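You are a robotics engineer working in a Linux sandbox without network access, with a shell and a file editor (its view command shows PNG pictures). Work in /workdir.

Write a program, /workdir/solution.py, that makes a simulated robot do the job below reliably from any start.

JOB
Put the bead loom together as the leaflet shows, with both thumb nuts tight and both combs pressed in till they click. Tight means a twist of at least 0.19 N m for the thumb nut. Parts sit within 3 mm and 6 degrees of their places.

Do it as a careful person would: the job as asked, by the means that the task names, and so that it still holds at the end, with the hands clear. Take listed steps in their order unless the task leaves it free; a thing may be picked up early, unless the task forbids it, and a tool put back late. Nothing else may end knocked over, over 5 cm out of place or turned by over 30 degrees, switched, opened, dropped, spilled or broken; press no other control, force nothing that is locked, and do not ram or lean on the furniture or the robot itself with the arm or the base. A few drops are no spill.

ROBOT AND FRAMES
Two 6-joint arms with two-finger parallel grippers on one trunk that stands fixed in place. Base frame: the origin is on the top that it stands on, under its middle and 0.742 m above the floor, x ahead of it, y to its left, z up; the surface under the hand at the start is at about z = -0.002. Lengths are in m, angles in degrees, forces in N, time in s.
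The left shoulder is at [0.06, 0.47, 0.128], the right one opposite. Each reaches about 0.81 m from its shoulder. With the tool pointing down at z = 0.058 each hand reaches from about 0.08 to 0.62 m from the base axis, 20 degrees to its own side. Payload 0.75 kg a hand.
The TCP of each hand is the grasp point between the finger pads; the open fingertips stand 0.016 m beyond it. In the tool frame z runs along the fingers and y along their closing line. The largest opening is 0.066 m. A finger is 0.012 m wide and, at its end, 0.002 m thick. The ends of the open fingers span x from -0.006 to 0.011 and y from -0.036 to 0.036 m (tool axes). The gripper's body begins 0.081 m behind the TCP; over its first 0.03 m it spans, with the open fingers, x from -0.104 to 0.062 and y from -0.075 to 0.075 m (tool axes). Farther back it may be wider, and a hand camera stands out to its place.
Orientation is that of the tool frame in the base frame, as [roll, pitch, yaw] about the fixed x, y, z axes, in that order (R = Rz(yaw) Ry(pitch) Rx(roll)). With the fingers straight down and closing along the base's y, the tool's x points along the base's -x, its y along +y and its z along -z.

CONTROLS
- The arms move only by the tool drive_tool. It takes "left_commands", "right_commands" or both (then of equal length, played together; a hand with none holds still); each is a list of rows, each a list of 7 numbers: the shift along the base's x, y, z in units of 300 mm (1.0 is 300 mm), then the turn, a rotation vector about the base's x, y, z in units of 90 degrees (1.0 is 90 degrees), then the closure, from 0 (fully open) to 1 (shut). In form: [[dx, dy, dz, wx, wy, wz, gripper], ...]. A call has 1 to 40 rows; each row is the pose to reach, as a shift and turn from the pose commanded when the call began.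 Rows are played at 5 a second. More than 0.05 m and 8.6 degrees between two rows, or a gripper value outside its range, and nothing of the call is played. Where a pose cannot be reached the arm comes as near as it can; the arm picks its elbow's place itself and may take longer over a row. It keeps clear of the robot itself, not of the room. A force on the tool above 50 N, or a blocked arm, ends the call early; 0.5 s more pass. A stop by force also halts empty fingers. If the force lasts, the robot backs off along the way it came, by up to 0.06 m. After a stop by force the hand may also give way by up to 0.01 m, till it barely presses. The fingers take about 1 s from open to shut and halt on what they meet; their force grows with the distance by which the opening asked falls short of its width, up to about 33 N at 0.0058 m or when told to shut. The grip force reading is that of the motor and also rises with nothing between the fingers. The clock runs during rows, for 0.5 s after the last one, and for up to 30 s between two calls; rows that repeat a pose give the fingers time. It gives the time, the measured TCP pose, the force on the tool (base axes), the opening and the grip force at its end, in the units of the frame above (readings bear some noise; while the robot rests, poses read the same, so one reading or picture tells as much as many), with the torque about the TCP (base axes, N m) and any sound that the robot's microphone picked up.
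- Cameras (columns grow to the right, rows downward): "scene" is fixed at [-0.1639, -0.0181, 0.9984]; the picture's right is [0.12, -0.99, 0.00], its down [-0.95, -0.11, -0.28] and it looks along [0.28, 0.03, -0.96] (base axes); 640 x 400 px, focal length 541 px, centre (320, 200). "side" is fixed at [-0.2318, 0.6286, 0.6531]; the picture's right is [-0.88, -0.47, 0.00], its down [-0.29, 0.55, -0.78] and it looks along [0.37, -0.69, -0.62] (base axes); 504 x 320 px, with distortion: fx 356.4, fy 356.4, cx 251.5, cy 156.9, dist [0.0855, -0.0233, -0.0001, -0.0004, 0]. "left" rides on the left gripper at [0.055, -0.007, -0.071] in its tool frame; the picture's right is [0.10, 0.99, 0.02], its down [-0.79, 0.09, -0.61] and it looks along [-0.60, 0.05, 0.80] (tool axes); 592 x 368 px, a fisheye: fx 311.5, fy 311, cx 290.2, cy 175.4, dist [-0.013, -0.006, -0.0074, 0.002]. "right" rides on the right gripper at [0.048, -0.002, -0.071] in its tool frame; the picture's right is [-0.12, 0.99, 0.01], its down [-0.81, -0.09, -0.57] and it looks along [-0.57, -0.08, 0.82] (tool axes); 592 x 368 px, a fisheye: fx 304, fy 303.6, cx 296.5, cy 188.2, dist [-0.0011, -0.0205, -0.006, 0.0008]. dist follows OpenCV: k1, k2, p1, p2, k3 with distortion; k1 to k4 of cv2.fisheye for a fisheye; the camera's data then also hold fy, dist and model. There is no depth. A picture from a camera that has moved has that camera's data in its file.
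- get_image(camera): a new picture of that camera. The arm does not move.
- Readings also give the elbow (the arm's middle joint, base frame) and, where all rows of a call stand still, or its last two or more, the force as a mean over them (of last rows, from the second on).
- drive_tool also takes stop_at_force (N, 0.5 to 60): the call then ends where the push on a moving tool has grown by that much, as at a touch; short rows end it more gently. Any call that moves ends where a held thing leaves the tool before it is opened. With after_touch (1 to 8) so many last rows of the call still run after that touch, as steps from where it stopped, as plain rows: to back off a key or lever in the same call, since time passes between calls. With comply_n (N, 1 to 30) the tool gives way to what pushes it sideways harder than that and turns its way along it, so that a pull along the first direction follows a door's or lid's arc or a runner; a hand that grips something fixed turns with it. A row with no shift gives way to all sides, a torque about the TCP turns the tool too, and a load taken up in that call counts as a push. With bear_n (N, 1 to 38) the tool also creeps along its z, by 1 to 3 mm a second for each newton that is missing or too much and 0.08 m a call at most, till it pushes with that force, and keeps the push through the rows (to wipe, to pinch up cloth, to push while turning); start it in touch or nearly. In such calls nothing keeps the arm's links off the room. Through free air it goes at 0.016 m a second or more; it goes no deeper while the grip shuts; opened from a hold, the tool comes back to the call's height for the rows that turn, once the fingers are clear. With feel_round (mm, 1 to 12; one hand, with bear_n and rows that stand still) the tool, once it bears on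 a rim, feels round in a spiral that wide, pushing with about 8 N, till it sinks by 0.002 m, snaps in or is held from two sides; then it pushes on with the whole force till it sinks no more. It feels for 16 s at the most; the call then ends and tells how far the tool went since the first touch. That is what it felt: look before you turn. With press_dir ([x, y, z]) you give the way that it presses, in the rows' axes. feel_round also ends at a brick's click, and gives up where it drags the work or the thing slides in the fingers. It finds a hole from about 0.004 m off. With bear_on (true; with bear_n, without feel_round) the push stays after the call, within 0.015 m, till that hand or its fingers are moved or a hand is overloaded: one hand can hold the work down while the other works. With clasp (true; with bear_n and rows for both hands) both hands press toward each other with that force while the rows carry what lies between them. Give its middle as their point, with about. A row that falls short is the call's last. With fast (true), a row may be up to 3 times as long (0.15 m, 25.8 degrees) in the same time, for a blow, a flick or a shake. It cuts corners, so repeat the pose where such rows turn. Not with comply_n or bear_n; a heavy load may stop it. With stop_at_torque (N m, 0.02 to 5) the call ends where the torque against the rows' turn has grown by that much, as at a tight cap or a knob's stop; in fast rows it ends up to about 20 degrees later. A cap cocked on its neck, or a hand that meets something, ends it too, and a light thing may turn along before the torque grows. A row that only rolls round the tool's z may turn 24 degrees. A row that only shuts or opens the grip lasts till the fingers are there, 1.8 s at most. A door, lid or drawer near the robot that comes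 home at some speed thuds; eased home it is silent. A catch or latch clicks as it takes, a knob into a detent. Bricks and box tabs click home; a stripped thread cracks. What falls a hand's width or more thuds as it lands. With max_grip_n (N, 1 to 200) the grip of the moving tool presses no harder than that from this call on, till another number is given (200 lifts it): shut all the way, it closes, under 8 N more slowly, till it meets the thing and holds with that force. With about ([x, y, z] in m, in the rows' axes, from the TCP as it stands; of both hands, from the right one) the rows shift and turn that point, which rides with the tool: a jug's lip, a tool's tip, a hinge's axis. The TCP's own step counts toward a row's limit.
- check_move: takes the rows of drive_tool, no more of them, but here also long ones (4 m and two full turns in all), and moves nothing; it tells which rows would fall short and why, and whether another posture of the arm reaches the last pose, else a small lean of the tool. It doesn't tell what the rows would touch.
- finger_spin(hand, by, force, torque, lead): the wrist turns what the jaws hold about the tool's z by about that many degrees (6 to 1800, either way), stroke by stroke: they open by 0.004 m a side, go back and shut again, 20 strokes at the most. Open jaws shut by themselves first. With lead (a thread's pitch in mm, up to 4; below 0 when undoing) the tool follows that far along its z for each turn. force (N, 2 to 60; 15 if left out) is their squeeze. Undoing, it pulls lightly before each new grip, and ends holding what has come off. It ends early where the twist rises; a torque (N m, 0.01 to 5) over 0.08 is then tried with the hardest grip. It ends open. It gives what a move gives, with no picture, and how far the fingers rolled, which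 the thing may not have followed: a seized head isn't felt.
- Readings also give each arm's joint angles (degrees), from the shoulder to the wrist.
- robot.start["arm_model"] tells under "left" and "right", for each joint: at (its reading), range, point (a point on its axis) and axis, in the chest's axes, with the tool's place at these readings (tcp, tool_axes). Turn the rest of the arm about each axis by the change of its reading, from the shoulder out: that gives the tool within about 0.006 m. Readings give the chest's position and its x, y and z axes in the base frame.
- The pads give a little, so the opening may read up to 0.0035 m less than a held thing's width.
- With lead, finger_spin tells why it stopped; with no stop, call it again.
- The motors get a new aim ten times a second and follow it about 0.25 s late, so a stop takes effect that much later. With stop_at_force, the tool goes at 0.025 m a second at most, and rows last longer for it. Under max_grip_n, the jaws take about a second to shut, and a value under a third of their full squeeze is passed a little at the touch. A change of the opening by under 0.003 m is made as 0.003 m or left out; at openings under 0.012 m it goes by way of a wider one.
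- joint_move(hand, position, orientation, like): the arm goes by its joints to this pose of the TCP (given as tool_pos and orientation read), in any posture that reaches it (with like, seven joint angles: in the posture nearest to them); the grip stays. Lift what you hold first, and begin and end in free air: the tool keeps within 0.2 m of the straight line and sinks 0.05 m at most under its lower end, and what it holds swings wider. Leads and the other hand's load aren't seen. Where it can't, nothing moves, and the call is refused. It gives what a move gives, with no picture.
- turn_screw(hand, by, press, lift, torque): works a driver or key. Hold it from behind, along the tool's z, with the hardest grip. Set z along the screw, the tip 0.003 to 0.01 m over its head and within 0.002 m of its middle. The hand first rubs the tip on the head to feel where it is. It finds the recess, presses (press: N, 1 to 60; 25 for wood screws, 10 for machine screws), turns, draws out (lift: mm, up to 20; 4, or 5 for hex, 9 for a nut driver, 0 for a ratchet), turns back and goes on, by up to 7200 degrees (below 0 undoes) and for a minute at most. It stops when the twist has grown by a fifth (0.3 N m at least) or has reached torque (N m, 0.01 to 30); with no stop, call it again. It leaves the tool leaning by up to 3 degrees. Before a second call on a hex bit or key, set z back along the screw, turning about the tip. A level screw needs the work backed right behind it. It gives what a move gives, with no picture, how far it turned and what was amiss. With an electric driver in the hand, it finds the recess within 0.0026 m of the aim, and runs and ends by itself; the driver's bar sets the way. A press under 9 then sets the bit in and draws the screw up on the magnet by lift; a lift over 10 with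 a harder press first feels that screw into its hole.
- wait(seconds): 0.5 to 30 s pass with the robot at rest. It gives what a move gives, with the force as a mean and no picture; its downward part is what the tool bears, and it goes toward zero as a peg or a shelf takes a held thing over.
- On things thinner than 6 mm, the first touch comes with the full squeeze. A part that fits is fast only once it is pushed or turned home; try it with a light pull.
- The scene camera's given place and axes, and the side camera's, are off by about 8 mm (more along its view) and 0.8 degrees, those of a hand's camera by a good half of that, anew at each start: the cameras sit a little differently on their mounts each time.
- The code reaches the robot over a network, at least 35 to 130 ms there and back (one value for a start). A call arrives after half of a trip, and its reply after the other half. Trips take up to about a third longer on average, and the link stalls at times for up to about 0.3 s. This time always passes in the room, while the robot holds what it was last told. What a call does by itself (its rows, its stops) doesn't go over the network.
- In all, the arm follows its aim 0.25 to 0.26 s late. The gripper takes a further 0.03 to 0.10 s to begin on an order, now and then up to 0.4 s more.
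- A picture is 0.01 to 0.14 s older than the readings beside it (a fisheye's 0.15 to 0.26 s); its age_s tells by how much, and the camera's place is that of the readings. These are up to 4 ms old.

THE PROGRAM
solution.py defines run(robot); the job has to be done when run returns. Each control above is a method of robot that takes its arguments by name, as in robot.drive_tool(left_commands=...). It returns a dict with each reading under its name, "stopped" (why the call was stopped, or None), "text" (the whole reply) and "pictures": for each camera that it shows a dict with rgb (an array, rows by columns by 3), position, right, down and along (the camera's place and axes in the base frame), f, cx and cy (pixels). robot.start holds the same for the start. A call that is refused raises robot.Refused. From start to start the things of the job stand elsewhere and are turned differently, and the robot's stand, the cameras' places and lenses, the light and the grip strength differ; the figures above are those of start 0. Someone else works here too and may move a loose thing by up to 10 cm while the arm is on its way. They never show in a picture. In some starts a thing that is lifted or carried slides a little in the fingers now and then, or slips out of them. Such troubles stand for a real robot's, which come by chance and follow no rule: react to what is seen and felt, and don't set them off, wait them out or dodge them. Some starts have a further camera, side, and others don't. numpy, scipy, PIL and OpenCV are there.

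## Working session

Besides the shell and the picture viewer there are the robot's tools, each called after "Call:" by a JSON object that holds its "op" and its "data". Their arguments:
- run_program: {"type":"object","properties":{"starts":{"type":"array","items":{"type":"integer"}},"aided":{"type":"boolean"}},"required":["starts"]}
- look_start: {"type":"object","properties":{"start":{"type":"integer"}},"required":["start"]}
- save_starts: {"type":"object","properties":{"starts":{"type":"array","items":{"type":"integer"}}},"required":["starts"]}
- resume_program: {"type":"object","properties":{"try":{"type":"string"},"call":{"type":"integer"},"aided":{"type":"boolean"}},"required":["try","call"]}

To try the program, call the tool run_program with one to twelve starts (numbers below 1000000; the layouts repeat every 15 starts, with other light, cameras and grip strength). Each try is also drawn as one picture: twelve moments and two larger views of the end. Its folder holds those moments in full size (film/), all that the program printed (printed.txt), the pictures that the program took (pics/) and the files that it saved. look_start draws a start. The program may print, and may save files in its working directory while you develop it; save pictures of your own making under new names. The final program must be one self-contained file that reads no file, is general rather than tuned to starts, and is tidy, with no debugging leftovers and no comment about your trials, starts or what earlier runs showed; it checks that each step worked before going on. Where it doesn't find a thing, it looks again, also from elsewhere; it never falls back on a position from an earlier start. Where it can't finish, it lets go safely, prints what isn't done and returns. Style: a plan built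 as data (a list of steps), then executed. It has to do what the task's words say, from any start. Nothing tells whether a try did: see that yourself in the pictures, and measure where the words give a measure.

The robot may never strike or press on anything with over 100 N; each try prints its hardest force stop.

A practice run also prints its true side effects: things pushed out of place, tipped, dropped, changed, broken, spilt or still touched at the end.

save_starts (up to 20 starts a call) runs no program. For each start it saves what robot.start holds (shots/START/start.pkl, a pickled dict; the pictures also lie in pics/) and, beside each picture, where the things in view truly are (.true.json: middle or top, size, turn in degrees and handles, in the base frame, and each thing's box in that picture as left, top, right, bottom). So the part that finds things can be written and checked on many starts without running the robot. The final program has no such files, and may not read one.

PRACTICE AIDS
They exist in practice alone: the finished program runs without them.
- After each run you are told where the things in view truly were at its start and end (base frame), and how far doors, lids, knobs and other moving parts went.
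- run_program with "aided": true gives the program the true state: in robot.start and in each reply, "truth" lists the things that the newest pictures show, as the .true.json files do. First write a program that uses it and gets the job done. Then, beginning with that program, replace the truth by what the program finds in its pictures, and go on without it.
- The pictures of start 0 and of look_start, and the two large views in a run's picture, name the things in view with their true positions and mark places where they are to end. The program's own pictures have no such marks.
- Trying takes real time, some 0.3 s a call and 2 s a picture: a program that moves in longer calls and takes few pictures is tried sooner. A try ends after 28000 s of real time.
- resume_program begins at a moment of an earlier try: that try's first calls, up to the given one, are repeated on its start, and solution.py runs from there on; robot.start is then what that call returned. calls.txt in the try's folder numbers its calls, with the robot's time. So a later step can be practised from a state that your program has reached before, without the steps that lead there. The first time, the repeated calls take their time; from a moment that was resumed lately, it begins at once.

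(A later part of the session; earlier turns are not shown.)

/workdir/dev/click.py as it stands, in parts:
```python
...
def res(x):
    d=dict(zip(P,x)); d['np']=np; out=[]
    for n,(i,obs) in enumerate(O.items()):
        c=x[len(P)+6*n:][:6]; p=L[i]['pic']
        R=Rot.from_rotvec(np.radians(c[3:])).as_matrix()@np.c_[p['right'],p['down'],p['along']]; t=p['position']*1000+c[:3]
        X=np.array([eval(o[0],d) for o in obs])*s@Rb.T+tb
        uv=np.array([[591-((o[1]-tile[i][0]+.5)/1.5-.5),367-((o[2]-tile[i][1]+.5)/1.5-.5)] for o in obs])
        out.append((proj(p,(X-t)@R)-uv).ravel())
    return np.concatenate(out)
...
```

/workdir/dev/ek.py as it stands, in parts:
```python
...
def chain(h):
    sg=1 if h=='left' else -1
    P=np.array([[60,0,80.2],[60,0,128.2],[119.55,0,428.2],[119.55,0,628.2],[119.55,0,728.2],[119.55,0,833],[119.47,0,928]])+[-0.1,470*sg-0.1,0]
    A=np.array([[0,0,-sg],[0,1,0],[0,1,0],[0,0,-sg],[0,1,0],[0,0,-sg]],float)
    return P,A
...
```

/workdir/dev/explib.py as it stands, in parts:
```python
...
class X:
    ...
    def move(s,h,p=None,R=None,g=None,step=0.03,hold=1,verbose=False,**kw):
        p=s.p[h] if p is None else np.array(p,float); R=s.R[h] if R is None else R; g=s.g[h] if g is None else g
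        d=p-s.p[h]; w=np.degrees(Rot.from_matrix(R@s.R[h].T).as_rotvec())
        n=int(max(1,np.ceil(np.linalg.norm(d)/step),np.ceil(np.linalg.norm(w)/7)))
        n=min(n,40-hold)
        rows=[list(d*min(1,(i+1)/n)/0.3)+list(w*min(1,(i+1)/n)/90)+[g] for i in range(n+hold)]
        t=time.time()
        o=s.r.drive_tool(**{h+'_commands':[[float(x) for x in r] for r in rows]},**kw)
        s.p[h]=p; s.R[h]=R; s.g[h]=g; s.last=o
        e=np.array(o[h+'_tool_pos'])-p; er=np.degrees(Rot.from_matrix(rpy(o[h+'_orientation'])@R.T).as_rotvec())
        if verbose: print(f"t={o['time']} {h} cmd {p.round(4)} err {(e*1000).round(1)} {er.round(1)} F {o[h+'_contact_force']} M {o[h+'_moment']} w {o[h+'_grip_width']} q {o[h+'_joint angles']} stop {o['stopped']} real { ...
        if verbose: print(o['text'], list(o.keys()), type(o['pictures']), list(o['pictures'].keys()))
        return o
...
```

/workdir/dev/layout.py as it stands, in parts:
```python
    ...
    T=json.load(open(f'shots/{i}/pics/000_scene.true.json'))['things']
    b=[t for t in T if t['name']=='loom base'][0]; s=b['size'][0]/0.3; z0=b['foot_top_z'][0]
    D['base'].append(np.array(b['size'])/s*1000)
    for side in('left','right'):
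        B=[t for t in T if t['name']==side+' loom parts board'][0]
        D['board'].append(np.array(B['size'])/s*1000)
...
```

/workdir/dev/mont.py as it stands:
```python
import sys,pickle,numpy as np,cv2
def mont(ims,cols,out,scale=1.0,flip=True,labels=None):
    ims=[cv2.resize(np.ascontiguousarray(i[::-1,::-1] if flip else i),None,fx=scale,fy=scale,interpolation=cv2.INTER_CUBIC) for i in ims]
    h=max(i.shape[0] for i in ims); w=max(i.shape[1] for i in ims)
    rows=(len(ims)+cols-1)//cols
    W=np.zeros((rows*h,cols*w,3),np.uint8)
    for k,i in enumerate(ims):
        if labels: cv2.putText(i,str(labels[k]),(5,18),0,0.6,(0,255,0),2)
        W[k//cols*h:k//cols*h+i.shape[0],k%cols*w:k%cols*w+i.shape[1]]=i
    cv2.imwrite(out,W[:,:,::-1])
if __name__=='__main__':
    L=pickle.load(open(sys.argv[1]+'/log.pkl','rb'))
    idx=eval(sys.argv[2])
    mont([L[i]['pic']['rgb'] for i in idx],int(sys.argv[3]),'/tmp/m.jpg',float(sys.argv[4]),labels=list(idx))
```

View /tmp/m2.png

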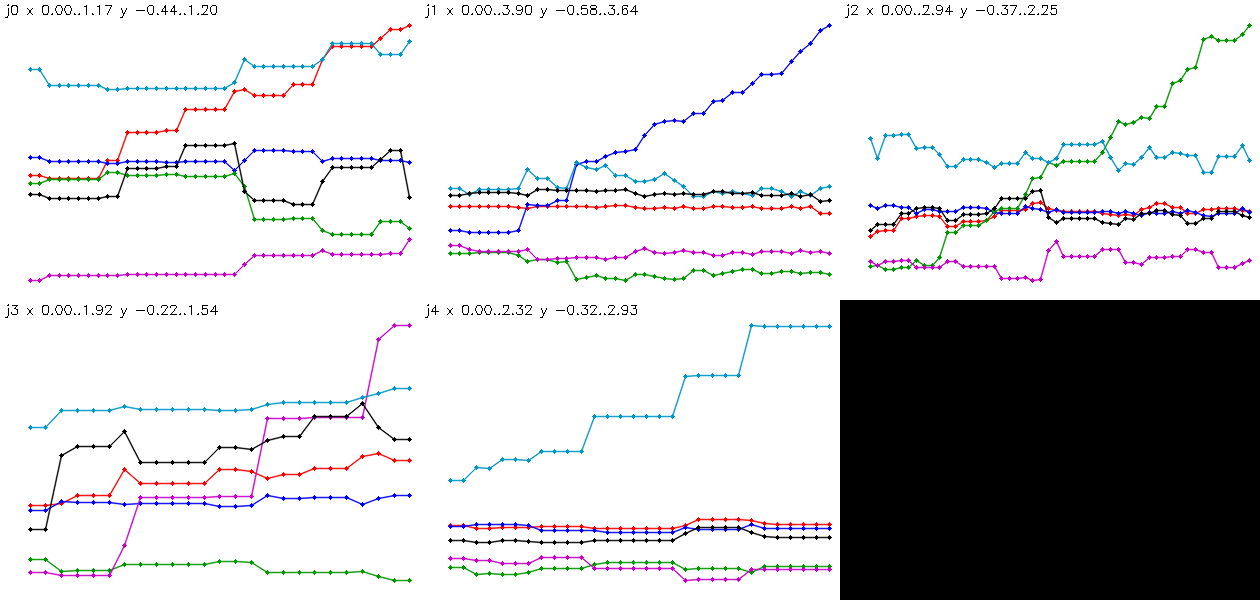

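```bash
mkdir -p /workdir/src; cd /workdir; cat > src/a_geom.py <<'E'
"""Puts the bead loom together: ends, thumb nuts, combs, rollers and spool.

Edge models of the parts are fitted to the pictures. One Kalman filter holds the places of
all things, their common size and the errors of the cameras and arms. Lengths are in mm,
angles in degrees, and poses are 4 x 4 matrices in the base frame.
"""
import itertools

import cv2
import numpy as np
from scipy.spatial import ConvexHull
from scipy.spatial.transform import Rotation

SIDES = {"right": -1, "left": 1}
RAD = np.pi / 180


# ---------------------------------------------------------------- geometry

def pose(shift=(0, 0, 0), turn=(0, 0, 0)):
    """The pose with this position and this rotation vector."""
    T = np.eye(4)
    T[:3, :3] = cv2.Rodrigues(np.asarray(turn, float) * RAD)[0]
    T[:3, 3] = shift
    return T


def flat(x=0, y=0, z=0, yaw=0):
    return pose((x, y, z), (0, 0, yaw))


def inv(T):
    return np.linalg.inv(T)


def apply(T, points):
    return np.asarray(points, float) @ T[:3, :3].T + T[:3, 3]


def nudged(T, step):
    """T shifted by step[:3] and turned about its own origin by step[3:], in the outer axes."""
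    out = pose(turn=step[3:]) @ T
    out[:3, 3] = T[:3, 3] + step[:3]
    return out


def raised(T, height):
    return flat(z=height) @ T


def step_between(A, B):
    """The step for which nudged(A, step) is B."""
    turn = Rotation.from_matrix(B[:3, :3] @ A[:3, :3].T).as_rotvec() / RAD
    return np.r_[B[:3, 3] - A[:3, 3], turn]


def length(v):
    return np.linalg.norm(v, axis=-1)


def unit(v):
    return v / np.maximum(length(v), 1e-9)[..., None]


def wrap(angle, period=360):
    return (angle + period / 2) % period - period / 2


def yaw_of(T):
    return np.arctan2(-T[0, 1], T[1, 1]) / RAD


def tilt_of(T):
    return np.arccos(np.clip(T[2, 2], -1, 1)) / RAD


def turn_twists(axes, points):
    """Twists (velocity at the origin, spin), one column for each degree about an axis."""
    return RAD * np.hstack([np.cross(points, axes), axes]).T


def free_twists(axes, origin):
    """Twists of the six numbers of a step that is taken at origin, along the columns of axes."""
    return np.hstack([np.vstack([axes, np.zeros((3, 3))]), turn_twists(axes.T, origin)])


def read_pose(reply, side):
    T = pose(np.multiply(reply[side + "_tool_pos"], 1000))
    T[:3, :3] = Rotation.from_euler("xyz", reply[side + "_orientation"], degrees=True).as_matrix()
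    return T


class Chain:
    """The kinematics of one arm."""

    def __init__(self, start, side):
        model = start["arm_model"][side]
        chest = pose(np.multiply(start["chest position"], 1000))
        chest[:3, :3] = np.transpose(start["chest axes"])
        self.used = length(model["axis"]) > 0.5
        self.zero = np.array(model["at"])[self.used]
        self.limits = np.array(model["range"])[self.used]
        self.points = apply(chest, np.multiply(model["point"], 1000))[self.used]
        self.axes = unit(np.array(model["axis"])[self.used]) @ chest[:3, :3].T
        self.tool = read_pose(start, side)

    def forward(self, joints):
        """The tool's pose and the twists of the joints."""
        T, axes, points = np.eye(4), [], []
        for angle, axis, point in zip(joints - self.zero, self.axes, self.points):
            axes.append(T[:3, :3] @ axis)
            points.append(apply(T, point))
            T = T @ pose(point, axis * angle) @ pose(-point)
        return T @ self.tool, turn_twists(np.array(axes), np.array(points))

    def solve(self, target, joints):
        """Joint angles for a pose, near the given ones."""
        joints = np.array(joints, float)
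        for _ in range(40):
            T, twists = self.forward(joints)
            rates = np.vstack([twists[:3] + np.cross(twists[3:].T, T[:3, 3]).T, twists[3:] / RAD])
            step = np.linalg.solve(rates.T @ rates + 1e-4 * np.eye(6), rates.T @ step_between(T, target))
            joints += step / max(1, abs(step).max() / 20)
            if abs(step).max() < 1e-3:
                break
        return joints
E
cat > src/b_shape.py <<'E'


# ---------------------------------------------------------------- shapes

class Shape:
    """Convex solids, which hide things, and sampled edges, which a camera may see."""

    def __init__(self, spacing=1.5):
        self.spacing = spacing
        self.solids, self.corners, self.edges, self.rods = [], [], [], []

    def solid(self, corners):
        self.corners.append(np.array(corners, float))
        self.solids.append(np.unique(ConvexHull(corners).equations.round(5), axis=0))

    def path(self, *points):
        for a, b in zip(np.array(points[:-1], float), np.array(points[1:], float)):
            count = max(1, int(length(b - a) / self.spacing))
            along = (np.arange(count)[:, None] + 0.5) / count
            self.edges.append((a + along * (b - a), np.tile((b - a) / count, (count, 1))))

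    def frame(self, xs, ys, z):
        self.path(*[(xs[i], ys[j], z) for i, j in ((0, 0), (1, 0), (1, 1), (0, 1), (0, 0))])

    def box(self, xs, ys, zs, edges=True):
        self.solid(list(itertools.product(xs, ys, zs)))
        if edges:
            for z in zs:
                self.frame(xs, ys, z)
            for x, y in itertools.product(xs, ys):
                self.path((x, y, zs[0]), (x, y, zs[1]))

    @staticmethod
    def circle(count, axis):
        angle = np.arange(count) * 2 * np.pi / count
        return np.roll(np.c_[0 * angle, np.cos(angle), np.sin(angle)], axis, axis=1)

    def ring(self, centre, radius, axis=2):
        count = 16 if radius < 6 else 48
        out = self.circle(count, axis)
        steps = np.cross(np.eye(3)[axis], out) * radius * 2 * np.pi / count
        self.edges += zip(np.split(centre + out * radius, 4), np.split(steps, 4))

    def rod(self, a, b, radius, rims=(True, True)):
        a, b = np.array(a, float), np.array(b, float)
        axis = int(np.argmax(abs(b - a)))
        self.solid(np.vstack([end + radius * self.circle(16, axis) for end in (a, b)]))
        self.rods.append((a, b, radius))
        for end in itertools.compress((a, b), rims):
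            self.ring(end, radius, axis)

    def outline(self, eye):
        """The edges as seen from eye: points, steps to their neighbours, and edge numbers."""
        edges = list(self.edges)
        for a, b, radius in self.rods:
            axis = unit(b - a)
            out = eye - a - axis * ((eye - a) @ axis)
            near = min(radius / max(length(out), 1e-6), 1)
            flanks = Shape()
            for sign in (-1, 1):
                aside = radius * (near * unit(out) + sign * np.sqrt(1 - near ** 2) * np.cross(axis, unit(out)))
                flanks.path(a + aside, b + aside)
            edges += flanks.edges
        numbers = np.repeat(np.arange(len(edges)), [len(points) for points, _ in edges])
        return np.vstack([e[0] for e in edges]), np.vstack([e[1] for e in edges]), numbers

    def hides(self, eye, points, margin):
        """Which points lie behind the solids, grown by margin."""
        hidden = np.zeros(len(points), bool)
        for planes in self.solids:
            start = points @ planes[:, :3].T + planes[:, 3] - margin
            rate = (eye - points) @ planes[:, :3].T + 1e-12
            cut = -start / rate
            hidden |= np.where(rate < 0, cut, 0).max(1) < np.where(rate > 0, cut, 1).min(1)
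        return hidden

    def distance(self, points):
        """A lower bound of each point's distance from the solids; below zero inside."""
        return np.min([(points @ planes[:, :3].T + planes[:, 3]).max(1) for planes in self.solids], axis=0)
E
cat > dev/pmodels.py <<'E'

PAR=dict(p0=-0.3,p1=14.3,s0=3.6,s1=10.2,sy=23.7,h1=-41,h2=29.5,fy=22,fz=7,n0=39,n1=48,ci=22.3,hz=46,ch=44,hr=3.5,hr2=3.5,ey=28,ex=56,ez=60,fx=-56,
 bt=16.3,dw=120.5,st=50,sh=37,dh=24,sr=3,dr=3,pr=2.5,ph=50,bx=150,by=45,
 nr=13,nh=6,nb=8,nhole=3.5,nt=14,rr=10,rl=21,rp=4,re=30,spr=14,spt=12.5,spf=2.5,sph=3.3,spz=40,
 cx=2.5,cy=23,cz=15,ct=22,hx=7,hy=28,hh=17,hix=3.3,hiy=24,wx=14,wy0=8,wy1=12,wz=16,Bx=120,By=75,Bz=12,
 xa=-6,xb=6,ya=0,xa1=-15,ya1=0,yc=2,xc1=12,yc1=20,zt=16)
def end_shape(P=PAR):
    globals().update({'_'+k:v for k,v in P.items()})
    s=Shape()
    s.box((_fx,_ex),(-_fy,_fy),(0,_fz),False); s.box((_p0,_p1),(-_ey,_ey),(0,_ez),False)
    s.frame((_p0,_p1),(-_ey,_ey),_ez); s.frame((_s0,_s1),(-_sy,_sy),_ez)
    s.ring((_h1,0,_fz),_hr); s.ring((_h2,0,_fz),_hr2)
    s.frame((_fx,_p0),(-_fy,_fy),_fz)
    s.path((_p0,-_fy,0),(_fx,-_fy,0),(_fx,_fy,0),(_p0,_fy,0))
    s.path((_ex,-_ci,_fz),(_ex,_ci,_fz)); s.path((_ex,-_ey,0),(_ex,_ey,0))
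    for g in(-1,1):
        ys=(g*_ci,g*_ey)
        s.box((_p1,_n0),ys,(0,_ch),False); s.box((_n1,_ex),ys,(0,_hz),False); s.box((_p0,_ex),ys,(0,_nz),False)
        for y in ys:
            s.path((_p1,y,_ch),(_n0,y,_ch),(_n0,y,_nz),(_n1,y,_nz),(_n1,y,_hz),(_ex,y,_hz),(_ex,y,_fz))
        for x,z in((_n0,_ch),(_n1,_hz),(_ex,_hz)): s.path((x,ys[0],z),(x,ys[1],z))
        s.path((_p0,ys[1],_ez),(_p0,ys[1],0),(_ex,ys[1],0)); s.path((_p1,ys[1],_ez),(_p1,ys[1],_ch)); s.path((_fx,g*_fy,0),(_fx,g*_fy,_fz))
    return s
PAR['nz']=34
def base_shape(P=PAR):
    globals().update({'_'+k:v for k,v in P.items()})
    s=Shape(4); s.box((-_bx,_bx),(-_by,_by),(0,_bt))
    for x,r,z in((0,_pr,_ph),(-_st,_sr,_sh),(_st,_sr,_sh),(-_dw,_dr,_dh),(_dw,_dr,_dh)): s.rod((x,0,_bt),(x,0,z),r)
    return s
def board_shape(g,P=PAR):
    globals().update({'_'+k:v for k,v in P.items()})
    s=Shape(4); s.box((-_Bx,_Bx),(-_By,_By),(0,_Bz))
    s.box((-80-_hx,-80+_hx),(-35*g-_hy,-35*g+_hy),(12,_hh))
    for k in(-1,1): s.box((-_wx,_wx),(42*g+k*_wy0,42*g+k*_wy1),(12,_wz))
    return s
def nut_shape(P=PAR):
    globals().update({'_'+k:v for k,v in P.items()})
    s=Shape(); s.rod((0,0,_nh),(0,0,_nt),_nr); s.rod((0,0,0),(0,0,_nh),_nb); s.ring((0,0,_nt),_nhole); return s
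def roller_shape(P=PAR):
    globals().update({'_'+k:v for k,v in P.items()})
    s=Shape(); s.rod((0,-_rl,0),(0,_rl,0),_rr)
    for g in(-1,1): s.rod((0,g*_rl,0),(0,g*_re,0),_rp,(False,True))
    return s
def spool_shape(P=PAR):
    globals().update({'_'+k:v for k,v in P.items()})
    s=Shape(); s.rod((0,0,0),(0,0,_spf),_spr,(True,False)); s.rod((0,0,_spz-_spf),(0,0,_spz),_spr); s.rod((0,0,_spf),(0,0,_spz-_spf),_spt); s.ring((0,0,_spz),_sph); return s
def comb_shape(P=PAR):
    globals().update({'_'+k:v for k,v in P.items()})
    s=Shape(); s.box((-_cx,_cx),(-_cy,_cy),(0,_cz)); s.box((-_tx,_tx),(-_ty,_ty),(_cz,_ct),False); s.frame((-_tx,_tx),(-_ty,_ty),_ct); return s
PAR.update(tx=2.2,ty=22)
def finger_shape(g,P=PAR):
    globals().update({'_'+k:v for k,v in P.items()})
    s=Shape(); m=np.array([1,g,1])
    s.path(*(m*[(_xa1,_ya1,-20),(_xa,_ya,_zt),(_xb,_ya,_zt),(_xb,_yc,_zt),(_xc1,_yc1,-12)]))
    s.solid(m*[(_xa,_ya,_zt),(_xb,_ya,_zt),(_xb,_yc,_zt),(_xa,_yc,_zt),(2*_xa1-_xa,2*_ya1-_ya,-56),(2*_xa1-_xa,40,-56),(_xb+(_xc1-_xb)*2.57,2*_ya1-_ya,-56),(_xb+(_xc1-_xb)*2.57,_yc+(_yc1-_yc)*2.57,-56)])
    s.box((-12,20),(g*4,g*44),(-70,-25),False)
    return s
E
cat > src/d_vision.py <<'E'


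# ---------------------------------------------------------------- pictures

class Picture:
    """One camera picture: its lens, its colours and its edges."""

    BINS = 8

    def __init__(self, camera, data):
        self.camera = camera
        self.rgb = np.asarray(data["rgb"], np.float32)
        self.extent = np.array(self.rgb.shape[1::-1])
        self.given = pose(np.multiply(data["position"], 1000))
        self.given[:3, :3] = Rotation.from_matrix(np.c_[data["right"], data["down"], data["along"]]).as_matrix()
        self.focal = np.array([data["f"], data.get("fy", data["f"])])
        self.centre = np.array([data["cx"], data["cy"]])
        self.fisheye = data.get("model") == "fisheye"
        self.dist = np.r_[data.get("dist", []), np.zeros(5)]
        mix = np.float32([[0.4, 0.45, 0.15], [0.6, 0, -0.6], [0.35, -0.7, 0.35]])
        smooth = cv2.GaussianBlur(self.rgb @ mix.T, (0, 0), 0.6)
        light = cv2.GaussianBlur(smooth[..., 0], (0, 0), 8)[..., None] + 40
        self.slopes = [cv2.Scharr(smooth, -1, *order) / (32 * light) for order in ((1, 0), (0, 1))]
        self.faint = max(0.012, 2.2 * float(np.median(length(self.slopes[0][::3, ::3]))))
        self.maps = {}

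    def project(self, points):
        """Pixels of points that are given in the camera's frame."""
        k = self.dist
        if self.fisheye:
            angle = np.minimum(np.arctan2(length(points[:, :2]), points[:, 2]), 1.35)
            plane = unit(points[:, :2]) * (angle * np.polyval([*k[3::-1], 1], angle ** 2))[:, None]
        else:
            plane = points[:, :2] / np.maximum(points[:, 2:], 1)
            square = np.minimum(length(plane) ** 2, 1.5)
            plane = plane * np.polyval([k[4], k[1], k[0], 1], square)[:, None]
        return plane * self.focal + self.centre

    def shows(self, pixels):
        inside = np.all((pixels > 4) & (pixels < self.extent - 5), axis=1)
        return inside & (length((pixels - self.centre) / self.focal) < (0.9 if self.fisheye else 9))

    @staticmethod
    def sample(image, pixels):
        return cv2.remap(image, np.float32(pixels), None, cv2.INTER_LINEAR)

    def crossings(self, pixels, normals, reach):
        """The edges met along each normal: their distances and strengths (0 to 1)."""
        steps = np.arange(-reach - 0.5, reach + 0.6, 0.5)
        line = pixels[:, None] + steps[:, None] * normals[:, None]
        aside = (normals[:, ::-1] * [1.5, -1.5])[:, None]
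        slope = length(sum(self.sample(image, line + k * aside) * normals[:, axis, None, None]
                           for axis, image in enumerate(self.slopes) for k in (-1, 0, 1))) / 3
        before, here, after = slope[:, :-2], slope[:, 1:-1], slope[:, 2:]
        peak = (here > before) & (here >= after)
        fine = np.where(peak, 0.25 * (after - before) / np.maximum(2 * here - before - after, 1e-9), 0)
        rival = cv2.dilate(here, np.ones((1, 11), np.uint8))
        strength = here ** 2 / (here ** 2 + self.faint ** 2) * np.sqrt(here / (rival + 1e-9))
        return steps[1:-1] + fine, peak * strength

    def edge_map(self, slack):
        """For each direction, how well an edge is met within slack pixels, less what chance gives."""
        if slack not in self.maps:
            maps = []
            size = 2 * int(slack) + 1
            for angle in np.arange(self.BINS) * np.pi / self.BINS:
                c, s = float(np.cos(angle)), float(np.sin(angle))
                if (0, angle) not in self.maps:
                    across, along = (cv2.blur(cv2.transform((a * self.slopes[0] + b * self.slopes[1]) ** 2,
                                                            np.ones((1, 3))), (3, 3)) for a, b in ((c, s), (-s, c)))
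                    self.maps[0, angle] = across / (across + 4 * along + (1.7 * self.faint) ** 2)
                near = cv2.dilate(self.maps[0, angle], cv2.getStructuringElement(cv2.MORPH_ELLIPSE, (size, size)))
                near = cv2.GaussianBlur(near, (0, 0), 0.3 + 0.6 * slack) - 0.5 * cv2.blur(near, (41, 41))
                near[[0, -1]] = near[:, [0, -1]] = 0.1
                maps.append(near)
            self.maps[slack] = np.array(maps)
        return self.maps[slack]

    def match(self, pixels, normals, slack):
        """How well each set of pixels lies on edges with these normals."""
        bins = np.round(np.arctan2(normals[:, 1], normals[:, 0]) * self.BINS / np.pi).astype(int) % self.BINS
        spots = np.clip(pixels + 0.5, 0, np.float32(self.extent - 1)).astype(np.int32)
        return self.edge_map(slack)[bins, spots[..., 1], spots[..., 0]]


# ---------------------------------------------------------------- what is known

class Frame:
    """A pose that hangs on a parent, with six unknown numbers of correction in the filter."""

    def __init__(self, world, shape=None, name="", sized=False):
        self.world, self.shape, self.name, self.sized = world, shape, name, sized
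        self.slot = world.allot(np.zeros(6))
        self.parent, self.anchor = None, np.eye(4)

    def put(self, parent, local, spread):
        """Starts afresh from this pose in the parent's frame, as unsure as spread says."""
        self.parent, self.anchor = parent, local
        self.world.forget(self.slot, spread)

    @property
    def scale(self):
        return self.world.size if self.sized else 1.0

    @property
    def local(self):
        return nudged(self.anchor, self.world.mean[self.slot])

    @property
    def pose(self):
        return self.locate()[0]

    def at(self, local):
        """The base frame's view of a pose that is given in this frame, at nominal size."""
        T = local.copy()
        T[:3, 3] *= self.scale
        return self.pose @ T

    def view(self, T):
        """The inverse of at."""
        local = inv(self.pose) @ T
        local[:3, 3] /= self.scale
        return local

    def locate(self):
        """The pose, and its twist for each unknown of the filter."""
        local = self.local
        outer, twists = np.eye(4), np.zeros((6, len(self.world.mean)))
        if self.parent:
            outer, twists = self.parent.locate()
            if self.parent.sized:
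                twists[:3, 0] += outer[:3, :3] @ local[:3, 3]
                local[:3, 3] *= self.world.size
        T = outer @ local
        twists[:, self.slot] = free_twists(outer[:3, :3], T[:3, 3])
        return T, twists


class Wrist(Frame):
    """The true place of a tool: its reading, moved by the joints' unknown errors."""

    def __init__(self, world, chain):
        super().__init__(world)
        self.chain = chain
        self.offsets = world.allot([1.5, 1.5, 1.5, 2.5, 2.5, 2.5])
        self.drift = world.allot(JOINT_DRIFT)
        self.play = world.allot(JOINT_PLAY)
        self.joints, self.twists = chain.zero, None

    def read(self, T, joints):
        """Takes a new reading; the farther the arm has gone, the less is known of its errors."""
        gone = abs(joints - self.joints)
        self.world.forget(self.play, JOINT_PLAY, np.exp(-0.05 - gone / 0.6 - gone.max() / 8))
        self.world.forget(self.drift, JOINT_DRIFT, np.exp(-(length(gone) / 60) ** 2 - length(gone) / 400))
        self.world.forget(self.slot, [0.3, 0.3, 0.3, 0.1, 0.1, 0.1], np.exp(-0.05 - gone.max() / 5))
        self.anchor, self.joints, self.twists = T, joints, self.chain.forward(joints)[1]

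    def locate(self):
        T, twists = super().locate()
        slots = (self.offsets, self.drift, self.play)
        for slot in slots:
            twists[:, slot] = self.twists
        twist = self.twists @ sum(self.world.mean[slot] for slot in slots)
        return nudged(T, np.r_[twist[:3] + np.cross(twist[3:], T[:3, 3]), twist[3:] / RAD]), twists


class Sketch:
    """The visible edges of some things in a picture, and how they move with the unknowns."""

    def __init__(self, world, picture, things):
        camera, camera_twists = world.cameras[picture.camera].locate()
        eye, back = camera[:3, 3], inv(camera)
        parts, self.motions = [], []
        for index, thing in enumerate(things):
            T, twists = thing.locate()
            points, steps, numbers = thing.shape.outline(apply(inv(T), eye) / thing.scale)
            arms = points @ T[:3, :3].T
            parts.append((T[:3, 3] + arms * thing.scale, steps @ T[:3, :3].T * thing.scale, arms * thing.sized,
                          numbers + 200 * index, np.full(len(points), index), np.arange(len(points))))
            self.motions.append(twists - camera_twists)
        columns = [np.concatenate(column) for column in zip(*parts)]
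        points, owners = columns[0], columns[4]
        seen = picture.shows(picture.project(apply(back, points)))
        for other in world.solids():
            into = inv(other.pose)
            own = owners[seen] == (things.index(other) if other in things else -1)
            margin = np.where(own, -0.15, -0.15 if other.sized else 0.5)[:, None]
            lifted = points[seen] + unit(eye - points[seen]) * np.where(own, 0, 1.5)[:, None]
            seen[seen] = ~other.shape.hides(apply(into, eye) / other.scale, apply(into, lifted) / other.scale, margin)
        self.points, steps, self.growth, self.edges, self.owners, self.index = [column[seen] for column in columns]
        self.pixels = picture.project(apply(back, self.points))
        self.lens = np.stack([picture.project(apply(back, self.points + 0.01 * axis)) - self.pixels
                              for axis in np.eye(3)], axis=2) / 0.01
        tangents = np.einsum("nij,nj->ni", self.lens, steps)
        self.normals = unit(tangents[:, ::-1] * [1, -1])
        self.weights = np.minimum(length(tangents) / 4, 1.5)

    def rates(self, directions):
        """How far each pixel moves along its direction for a unit of each unknown."""
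        pull = np.einsum("nij,ni->nj", self.lens, np.broadcast_to(directions, self.pixels.shape))
        wrench = np.hstack([pull, np.cross(self.points, pull)])
        rates = np.vstack([wrench[self.owners == index] @ motion for index, motion in enumerate(self.motions)])
        rates[:, 0] += (pull * self.growth).sum(1)
        return rates


class World:
    """The filter: the mean and covariance of all unknowns, the first being the parts' size."""

    def __init__(self):
        self.mean, self.cov = np.zeros(0), np.zeros((0, 0))
        self.allot([0.06])
        self.cameras, self.things = {}, []
        self.random = np.random.default_rng(0)

    @property
    def size(self):
        return 1 + self.mean[0]

    def allot(self, spread):
        slot = slice(len(self.mean), len(self.mean) + len(spread))
        self.mean, self.cov = np.pad(self.mean, (0, len(spread))), np.pad(self.cov, (0, len(spread)))
        self.forget(slot, spread)
        return slot

    def forget(self, slot, spread, keep=0.0):
        """Lets some unknowns fade toward zero with this spread; keep is the share that stays."""
        keep = np.broadcast_to(keep, len(spread))
        self.mean[slot] *= keep
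        self.cov[slot] *= keep[:, None]
        self.cov[:, slot] *= keep
        self.doubt(slot, np.sqrt(1 - keep ** 2) * spread)

    def doubt(self, slot, spread):
        self.cov[slot, slot] += np.diag(np.square(spread) + 1e-8)

    def solids(self):
        return [thing for thing in self.things if thing.parent]

    def guesses(self, picture, things, root, count):
        """Likely corrections, in units of the spread, from a search that goes from coarse to fine."""
        sketch = Sketch(self, picture, things)
        if len(sketch.pixels) < 8:
            return []
        _, sizes, ways = np.linalg.svd(sketch.rates(sketch.normals) @ root, full_matrices=False)
        sizes = sizes / np.sqrt(len(sketch.pixels))
        if sizes[0] < 1.2:
            return []
        ways, sizes = ways[sizes > 0.3][:9], sizes[sizes > 0.3][:9]
        total = np.cumsum(sketch.weights)
        some = np.searchsorted(total, np.linspace(0, total[-1], 160, endpoint=False))
        basis = np.stack([sketch.rates(axis)[some] @ root @ ways.T for axis in np.eye(2)], axis=1)
        basis, pixels = np.float32(basis.reshape(-1, len(sizes)).T), np.float32(sketch.pixels[some])
        slacks = [6, 3, 1.5, 0.7]
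        while len(slacks) > 1 and np.prod(1 + 2 * sizes / slacks[1]) < 5000:
            slacks.pop(0)
        tries = int(np.clip(8 * np.prod(1 + 2 * sizes / slacks[0]), 500, 30000))
        crowd = 1.2 * self.random.standard_normal((tries, len(sizes)))

        def merit(trials, slack):
            moved = pixels + (np.float32(trials) @ basis).reshape(len(trials), -1, 2)
            return picture.match(moved, sketch.normals[some], slack).mean(1) - 0.003 * (trials ** 2).sum(1)

        crowd = crowd[np.argsort(-merit(crowd, slacks[0]))[:60]]
        for slack in np.repeat(slacks, 3):
            noise = self.random.standard_normal((len(crowd), 24, len(sizes))) * np.minimum(0.5 * slack / sizes, 0.5)
            noise[:, 0] = 0
            trials = crowd[:, None] + noise
            merits = merit(trials.reshape(-1, len(sizes)), slack).reshape(len(crowd), -1)
            order = np.argsort(-merits.max(1))[:max(20, int(0.85 * len(crowd)))]
            crowd = trials[order, merits.argmax(1)[order]]
        best = []
        for guess in crowd:
            if all(length((guess - other) * sizes) > 2 for other in best):
                best.append(guess)
        return [guess @ ways for guess in best[:count]]

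    def settle(self, picture, things, prior, root, guess):
        """Pulls the model's edges onto the picture's, starting from a guess."""
        information = np.eye(len(guess))
        for widths in ((2.0, 1.6, 1.3), (1.1, 0.9, 0.8), (0.7, 0.7)):
            self.mean, origin = prior + root @ guess, guess
            sketch = Sketch(self, picture, things)
            if len(sketch.pixels) < 8:
                return -np.inf, 0 * guess, np.eye(len(guess)), np.zeros((2, len(things)))
            rates = sketch.rates(sketch.normals) @ root
            offsets, strengths = picture.crossings(sketch.pixels, sketch.normals, round(2.5 * widths[0]) + 1)
            for width in widths:
                odds = strengths * np.exp(-0.5 * ((offsets - (rates @ (guess - origin))[:, None]) / width) ** 2)
                goals = (odds * offsets).sum(1) / (odds.sum(1) + 1e-9)
                trust = sketch.weights * odds.sum(1) / (odds.sum(1) + 0.25)
                weights = trust / (0.5 * width ** 2 + 0.03 * np.bincount(sketch.edges, trust)[sketch.edges])
                information = np.eye(len(guess)) + rates.T @ (rates * weights[:, None])
                guess = np.linalg.solve(information, rates.T @ (weights * (goals + rates @ origin)))
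        met, shown = (np.bincount(sketch.owners, w, len(things)) for w in (sketch.weights * odds.max(1), sketch.weights))
        merit = (met.sum() + 3) / (shown.sum() + 15) - 0.003 * guess @ guess
        self.last = sketch, goals, trust, weights
        return merit, guess, information, np.array([met / (shown + 1e-9), shown])

    def fit(self, picture, things, least=0.3, count=3):
        """Corrects the filter by these things' edges, if enough are met. Gives each one's share met."""
        prior, root = self.mean.copy(), np.linalg.cholesky(self.cov + 1e-10 * np.eye(len(self.cov)))
        starts = [np.zeros(len(prior))] + self.guesses(picture, things, root, count)
        merit, guess, information, (shares, shown) = max(
            (self.settle(picture, things, prior, root, start) for start in starts), key=lambda result: result[0])
        self.mean = prior
        if merit > least:
            self.mean = prior + root @ guess
            self.cov = root @ np.linalg.solve(information, root.T)
        return merit, shares, shown, guess @ guess
E
cat > dev/lib0.py <<'E'
import os; os.environ['OMP_NUM_THREADS']='1'; os.environ['OPENBLAS_NUM_THREADS']='1'
import pickle,json,time,sys
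for f in('src/a_geom.py','src/b_shape.py','dev/pmodels.py','src/d_vision.py'): exec(compile(open('/workdir/'+f).read(),f,'exec'))
from mont import mont
np.set_printoptions(suppress=True,linewidth=200,precision=2)
JOINT_DRIFT=np.array([.3,.4,.4,.5,.5,.5]); JOINT_PLAY=np.array([.3,.3,.3,.4,.4,.4])
def build(start,truth):
    w=World(); w.table=Frame(w); b=[t for t in truth if t['name']=='loom base'][0]
    w.table.put(None,flat(z=b['foot_top_z'][0]*1000),[0,0,.4,0,0,0]); w.mean[0]=b['size'][0]/.3-1; w.cov[0,0]=.0015**2
    w.n={}
    def add(name,shape,parent,T,sp,sized=True):
        f=Frame(w,shape,name,sized); f.put(parent,T,sp); w.things.append(f); w.n[name]=f; return f
    add('base',base_shape(),w.table,flat(b['centre'][0]*1000,b['centre'][1]*1000,0,b['yaw']+180),[.4,.4,0,0,0,.3])
    w.wrist={}
    for h,g in SIDES.items():
        t=[t for t in truth if t['name']==h+' loom parts board'][0]
        B=add(h+' board',board_shape(g),w.table,flat(t['centre'][0]*1000,t['centre'][1]*1000,0,t['yaw']+90),[.4,.4,0,0,0,.3])
        sp=[.2,.2,0,0,0,.2]
        add(h+' end',end_shape(),B,flat(41,-35*g,12),sp); add(h+' nut',nut_shape(),B,flat(-85,42*g,16),sp)
        add(h+' comb',comb_shape(),B,flat(-80,-35*g,12),sp); add(h+' roller',roller_shape(),B,flat(0,42*g,21.9,90),sp)
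        if g<0: add('right spool',spool_shape(),B,flat(85,-42,12),sp)
        W=w.wrist[h]=Wrist(w,Chain(start,h)); W.read(read_pose(start,h),W.chain.zero)
        c=w.cameras[h]=Frame(w); c.put(W,inv(read_pose(start,h))@Picture(h,start['pictures'][h]).given,[3,3,3,.35,.35,.35])
        for k in(-1,1): add(f'{h} finger{k}',finger_shape(k),W,flat(y=k*start[h+'_grip_width']*500),[0,.05,0,0,0,0],False)
    return w
def reading(w,o):
    for h,W in w.wrist.items():
        W.read(read_pose(o,h),np.array(o[h+'_joint angles'])[W.chain.used])
        for k in(-1,1): w.n[f'{h} finger{k}'].put(W,flat(y=k*o[h+'_grip_width']*500),[0,.05,0,0,0,0])
def draw(w,pic,things=None,z=2):
    im=cv2.resize(pic.rgb.astype(np.uint8),None,fx=z,fy=z,interpolation=cv2.INTER_CUBIC)
    sk=Sketch(w,pic,things or w.solids())
    for p in (sk.pixels+.5)*z-.5: cv2.circle(im,(int(p[0]*16),int(p[1]*16)),12,(0,255,255),-1,cv2.LINE_AA,4)
    return im
E
cat > dev/t1.py <<'E'
from lib0 import *
import copy
out=[]
for run in('003_start0','003_start15'):
    L=pickle.load(open(f'runs/{run}/log.pkl','rb')); start=pickle.load(open('shots/0/start.pkl','rb'))
    w=build(start,L[0]['o']['truth'])
    for h in SIDES:
        l=[l for l in L if l['cam']==h][0]; w.cameras[h].put(w.wrist[h],inv(read_pose(l['read'],h))@Picture(h,l['pic']).given,[3,3,3,.35,.35,.35])
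    ims={}
    for i,l in enumerate(L):
        if l['tag']!='part': continue
        h=l['cam']; reading(w,l['read']); t=time.time(); pic=Picture(h,l['pic'])
        th=[f for f in w.things if f.sized and (f.name.startswith(h) or f.name=='base')]
        m,sh,n,c=w.fit(pic,th)
        if i%3==0: print(i,h,round(m,2),sh,round(c,1),step_between(w.wrist[h].anchor,w.wrist[h].pose),round(time.time()-t,2))
        ims[i]=draw(w,pic); out.append((run,i,w.cameras[h].pose,{f.name:f.pose for f in th},w.size,m))
    print(w.size,[w.mean[w.cameras[h].slot] for h in SIDES],[w.mean[w.wrist[h].offsets] for h in SIDES])
pickle.dump(out,open('/tmp/fits.pkl','wb'))
mont([ims[i] for i in(7,12,16,38)],2,'/tmp/m.jpg',0.8)
E
python3 dev/t1.py
```

```text
6 right 0.62 [0.7  0.72 0.66 0.   0.58 0.   0.  ] 16.7 [-0.74 -3.48  0.49 -0.85  0.3   1.85] 0.45
9 right 0.59 [0.47 0.57 0.66 0.   0.45 0.66 0.72] 10.5 [-0.35  0.45  0.97 -0.36  0.21  2.2 ] 0.24
12 right 0.57 [0.64 0.4  0.74 0.   0.58 0.91 0.  ] 10.5 [-0.19 -0.65  0.92 -0.83  0.11  2.17] 0.28
15 right 0.6 [0.57 0.52 0.81 0.83 0.69 0.8  0.  ] 5.7 [ 0.42  2.13  1.91 -0.13 -0.12  1.93] 0.33
18 right 0.57 [0.72 0.24 0.   0.   0.77 0.   0.  ] 5.2 [1.91 2.38 0.94 0.68 0.91 1.8 ] 0.2
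21 right 0.36 [0.46 0.35 0.24 0.   0.41 0.25 0.  ] 9.6 [0.59 1.83 1.89 0.02 0.88 2.  ] 0.36
24 right 0.41 [0.59 0.39 0.   0.   0.37 0.74 0.  ] 24.2 [ 0.96  2.43 -0.04 -0.21  0.22  2.14] 0.23
27 right 0.45 [0.47 0.35 0.82 0.   0.5  0.64 0.  ] 2.6 [-0.2  -0.06  0.62  0.1   0.04  2.46] 0.34
36 left 0.53 [0.68 0.64 0.51 0.   0.53 0.  ] 14.9 [-13.34 -12.32  -3.47  -3.79   3.     0.41] 0.3
39 left 0.59 [0.51 0.77 0.58 0.   0.   0.74] 7.0 [ -7.37 -11.42  -3.2   -4.49   1.74   0.51] 0.24
42 left 0.53 [0.48 0.63 0.74 0.   0.39 0.  ] 8.8 [-17.36  -6.37  -3.81  -2.15   4.6    0.19] 0.23
45 left 0.48 [0.55 0.4  0.55 0.   0.   0.  ] 9.8 [-7.76 -6.56 -2.72 -3.03  4.64  0.73] 0.21
48 left 0.64 [0.68 0.   0.   0.   0.   0.  ] 0.8 [-9.47 -6.87 -2.47 -3.16  4.52  0.91] 0.17
51 left 0.45 [0.48 0.32 0.62 0.   0.   0.  ] 4.2 [-7.26 -6.34 -1.86 -3.45  4.71  0.75] 0.31
54 left 0.58 [0.62 0.52 0.63 0.   0.   0.  ] 3.1 [-8.22 -5.66 -2.28 -3.23  4.74  0.88] 0.22
57 left 0.57 [0.61 0.56 0.59 0.   0.   0.  ] 2.8 [-8.63 -6.3  -2.25 -2.84  4.28  0.9 ] 0.32
1.0407052707866213 [array([ 2.17,  1.87, -0.72, -0.11,  0.36, -0.05]), array([-1.49, -3.32,  2.76,  0.03,  0.2 ,  0.09])] [array([-0.17,  0.06, -0.13,  0.1 ,  0.18, -2.11]), array([-0.84, -0.47,  0.96,  5.19, -2.67, -2.43])]
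6 right 0.57 [0.62 0.72 0.63 0.   0.33 0.   0.  ] 16.3 [-3.26  4.45 -2.11 -0.65  0.39  1.63] 0.4
9 right 0.51 [0.41 0.58 0.61 0.   0.35 0.59 0.61] 18.0 [ 1.79  2.49 -0.36 -0.16 -0.04  1.87] 0.28
12 right 0.49 [0.55 0.43 0.65 0.   0.5  0.   0.  ] 9.3 [-0.76  1.74 -0.29 -0.51  0.16  1.82] 0.27
15 right 0.55 [0.54 0.54 0.68 0.   0.39 0.67 0.  ] 3.1 [ 1.75  2.02 -0.35 -0.13 -0.44  1.56] 0.25
18 right 0.63 [0.72 0.15 0.   0.   0.   0.   0.  ] 6.9 [ 1.43  2.62 -0.93  0.08 -0.87  1.42] 0.17
21 right 0.47 [0.53 0.41 0.65 0.   0.   0.   0.  ] 10.7 [ 1.17  3.79 -0.88 -1.05 -0.81  1.46] 0.2
24 right 0.49 [0.57 0.33 0.71 0.   0.45 0.   0.  ] 5.8 [ 0.6   3.04 -1.58 -0.66 -1.07  1.43] 0.2
27 right 0.53 [0.61 0.38 0.7  0.   0.   0.   0.  ] 3.1 [ 0.82  3.16 -1.79 -1.   -0.87  1.48] 0.25
36 left 0.49 [0.61 0.63 0.52 0.57 0.51 0.  ] 20.7 [-11.64  -8.65  -0.23  -3.88   2.64   0.67] 0.28
39 left 0.58 [0.74 0.73 0.56 0.   0.   0.85] 12.2 [ -8.32 -10.12   0.26  -4.56   1.93   0.5 ] 0.29
42 left 0.61 [0.6  0.59 0.75 0.   0.57 0.  ] 4.3 [-16.97  -4.95  -1.11  -1.79   4.66   0.47] 0.23
45 left 0.42 [0.46 0.4  0.61 0.   0.   0.  ] 14.8 [-9.39 -5.32 -0.83 -3.36  4.83  0.8 ] 0.21
48 left 0.63 [0.68 0.   0.   0.   0.   0.  ] 4.6 [-9.77 -6.63 -3.19 -3.43  3.86  1.  ] 0.19
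51 left 0.4 [0.43 0.19 0.64 0.   0.   0.  ] 3.4 [-8.19 -6.85 -1.34 -3.3   4.38  1.24] 0.28
54 left 0.46 [0.48 0.42 0.65 0.   0.   0.  ] 8.0 [-8.75 -5.68 -0.78 -3.5   5.16  1.18] 0.22
57 left 0.47 [0.5  0.44 0.61 0.   0.   0.  ] 11.1 [-8.74 -6.8  -1.56 -2.81  4.67  1.43] 0.22
1.0410627684291671 [array([-5.44,  3.58,  1.7 , -0.47,  0.04, -0.06]), array([ 0.53, -2.43, -1.12, -0.43,  0.36,  0.09])] [array([ 0.23,  0.7 , -0.71, -0.57,  0.55, -0.98]), array([-0.9 , -0.76,  1.1 ,  5.36, -2.71, -2.28])]
```

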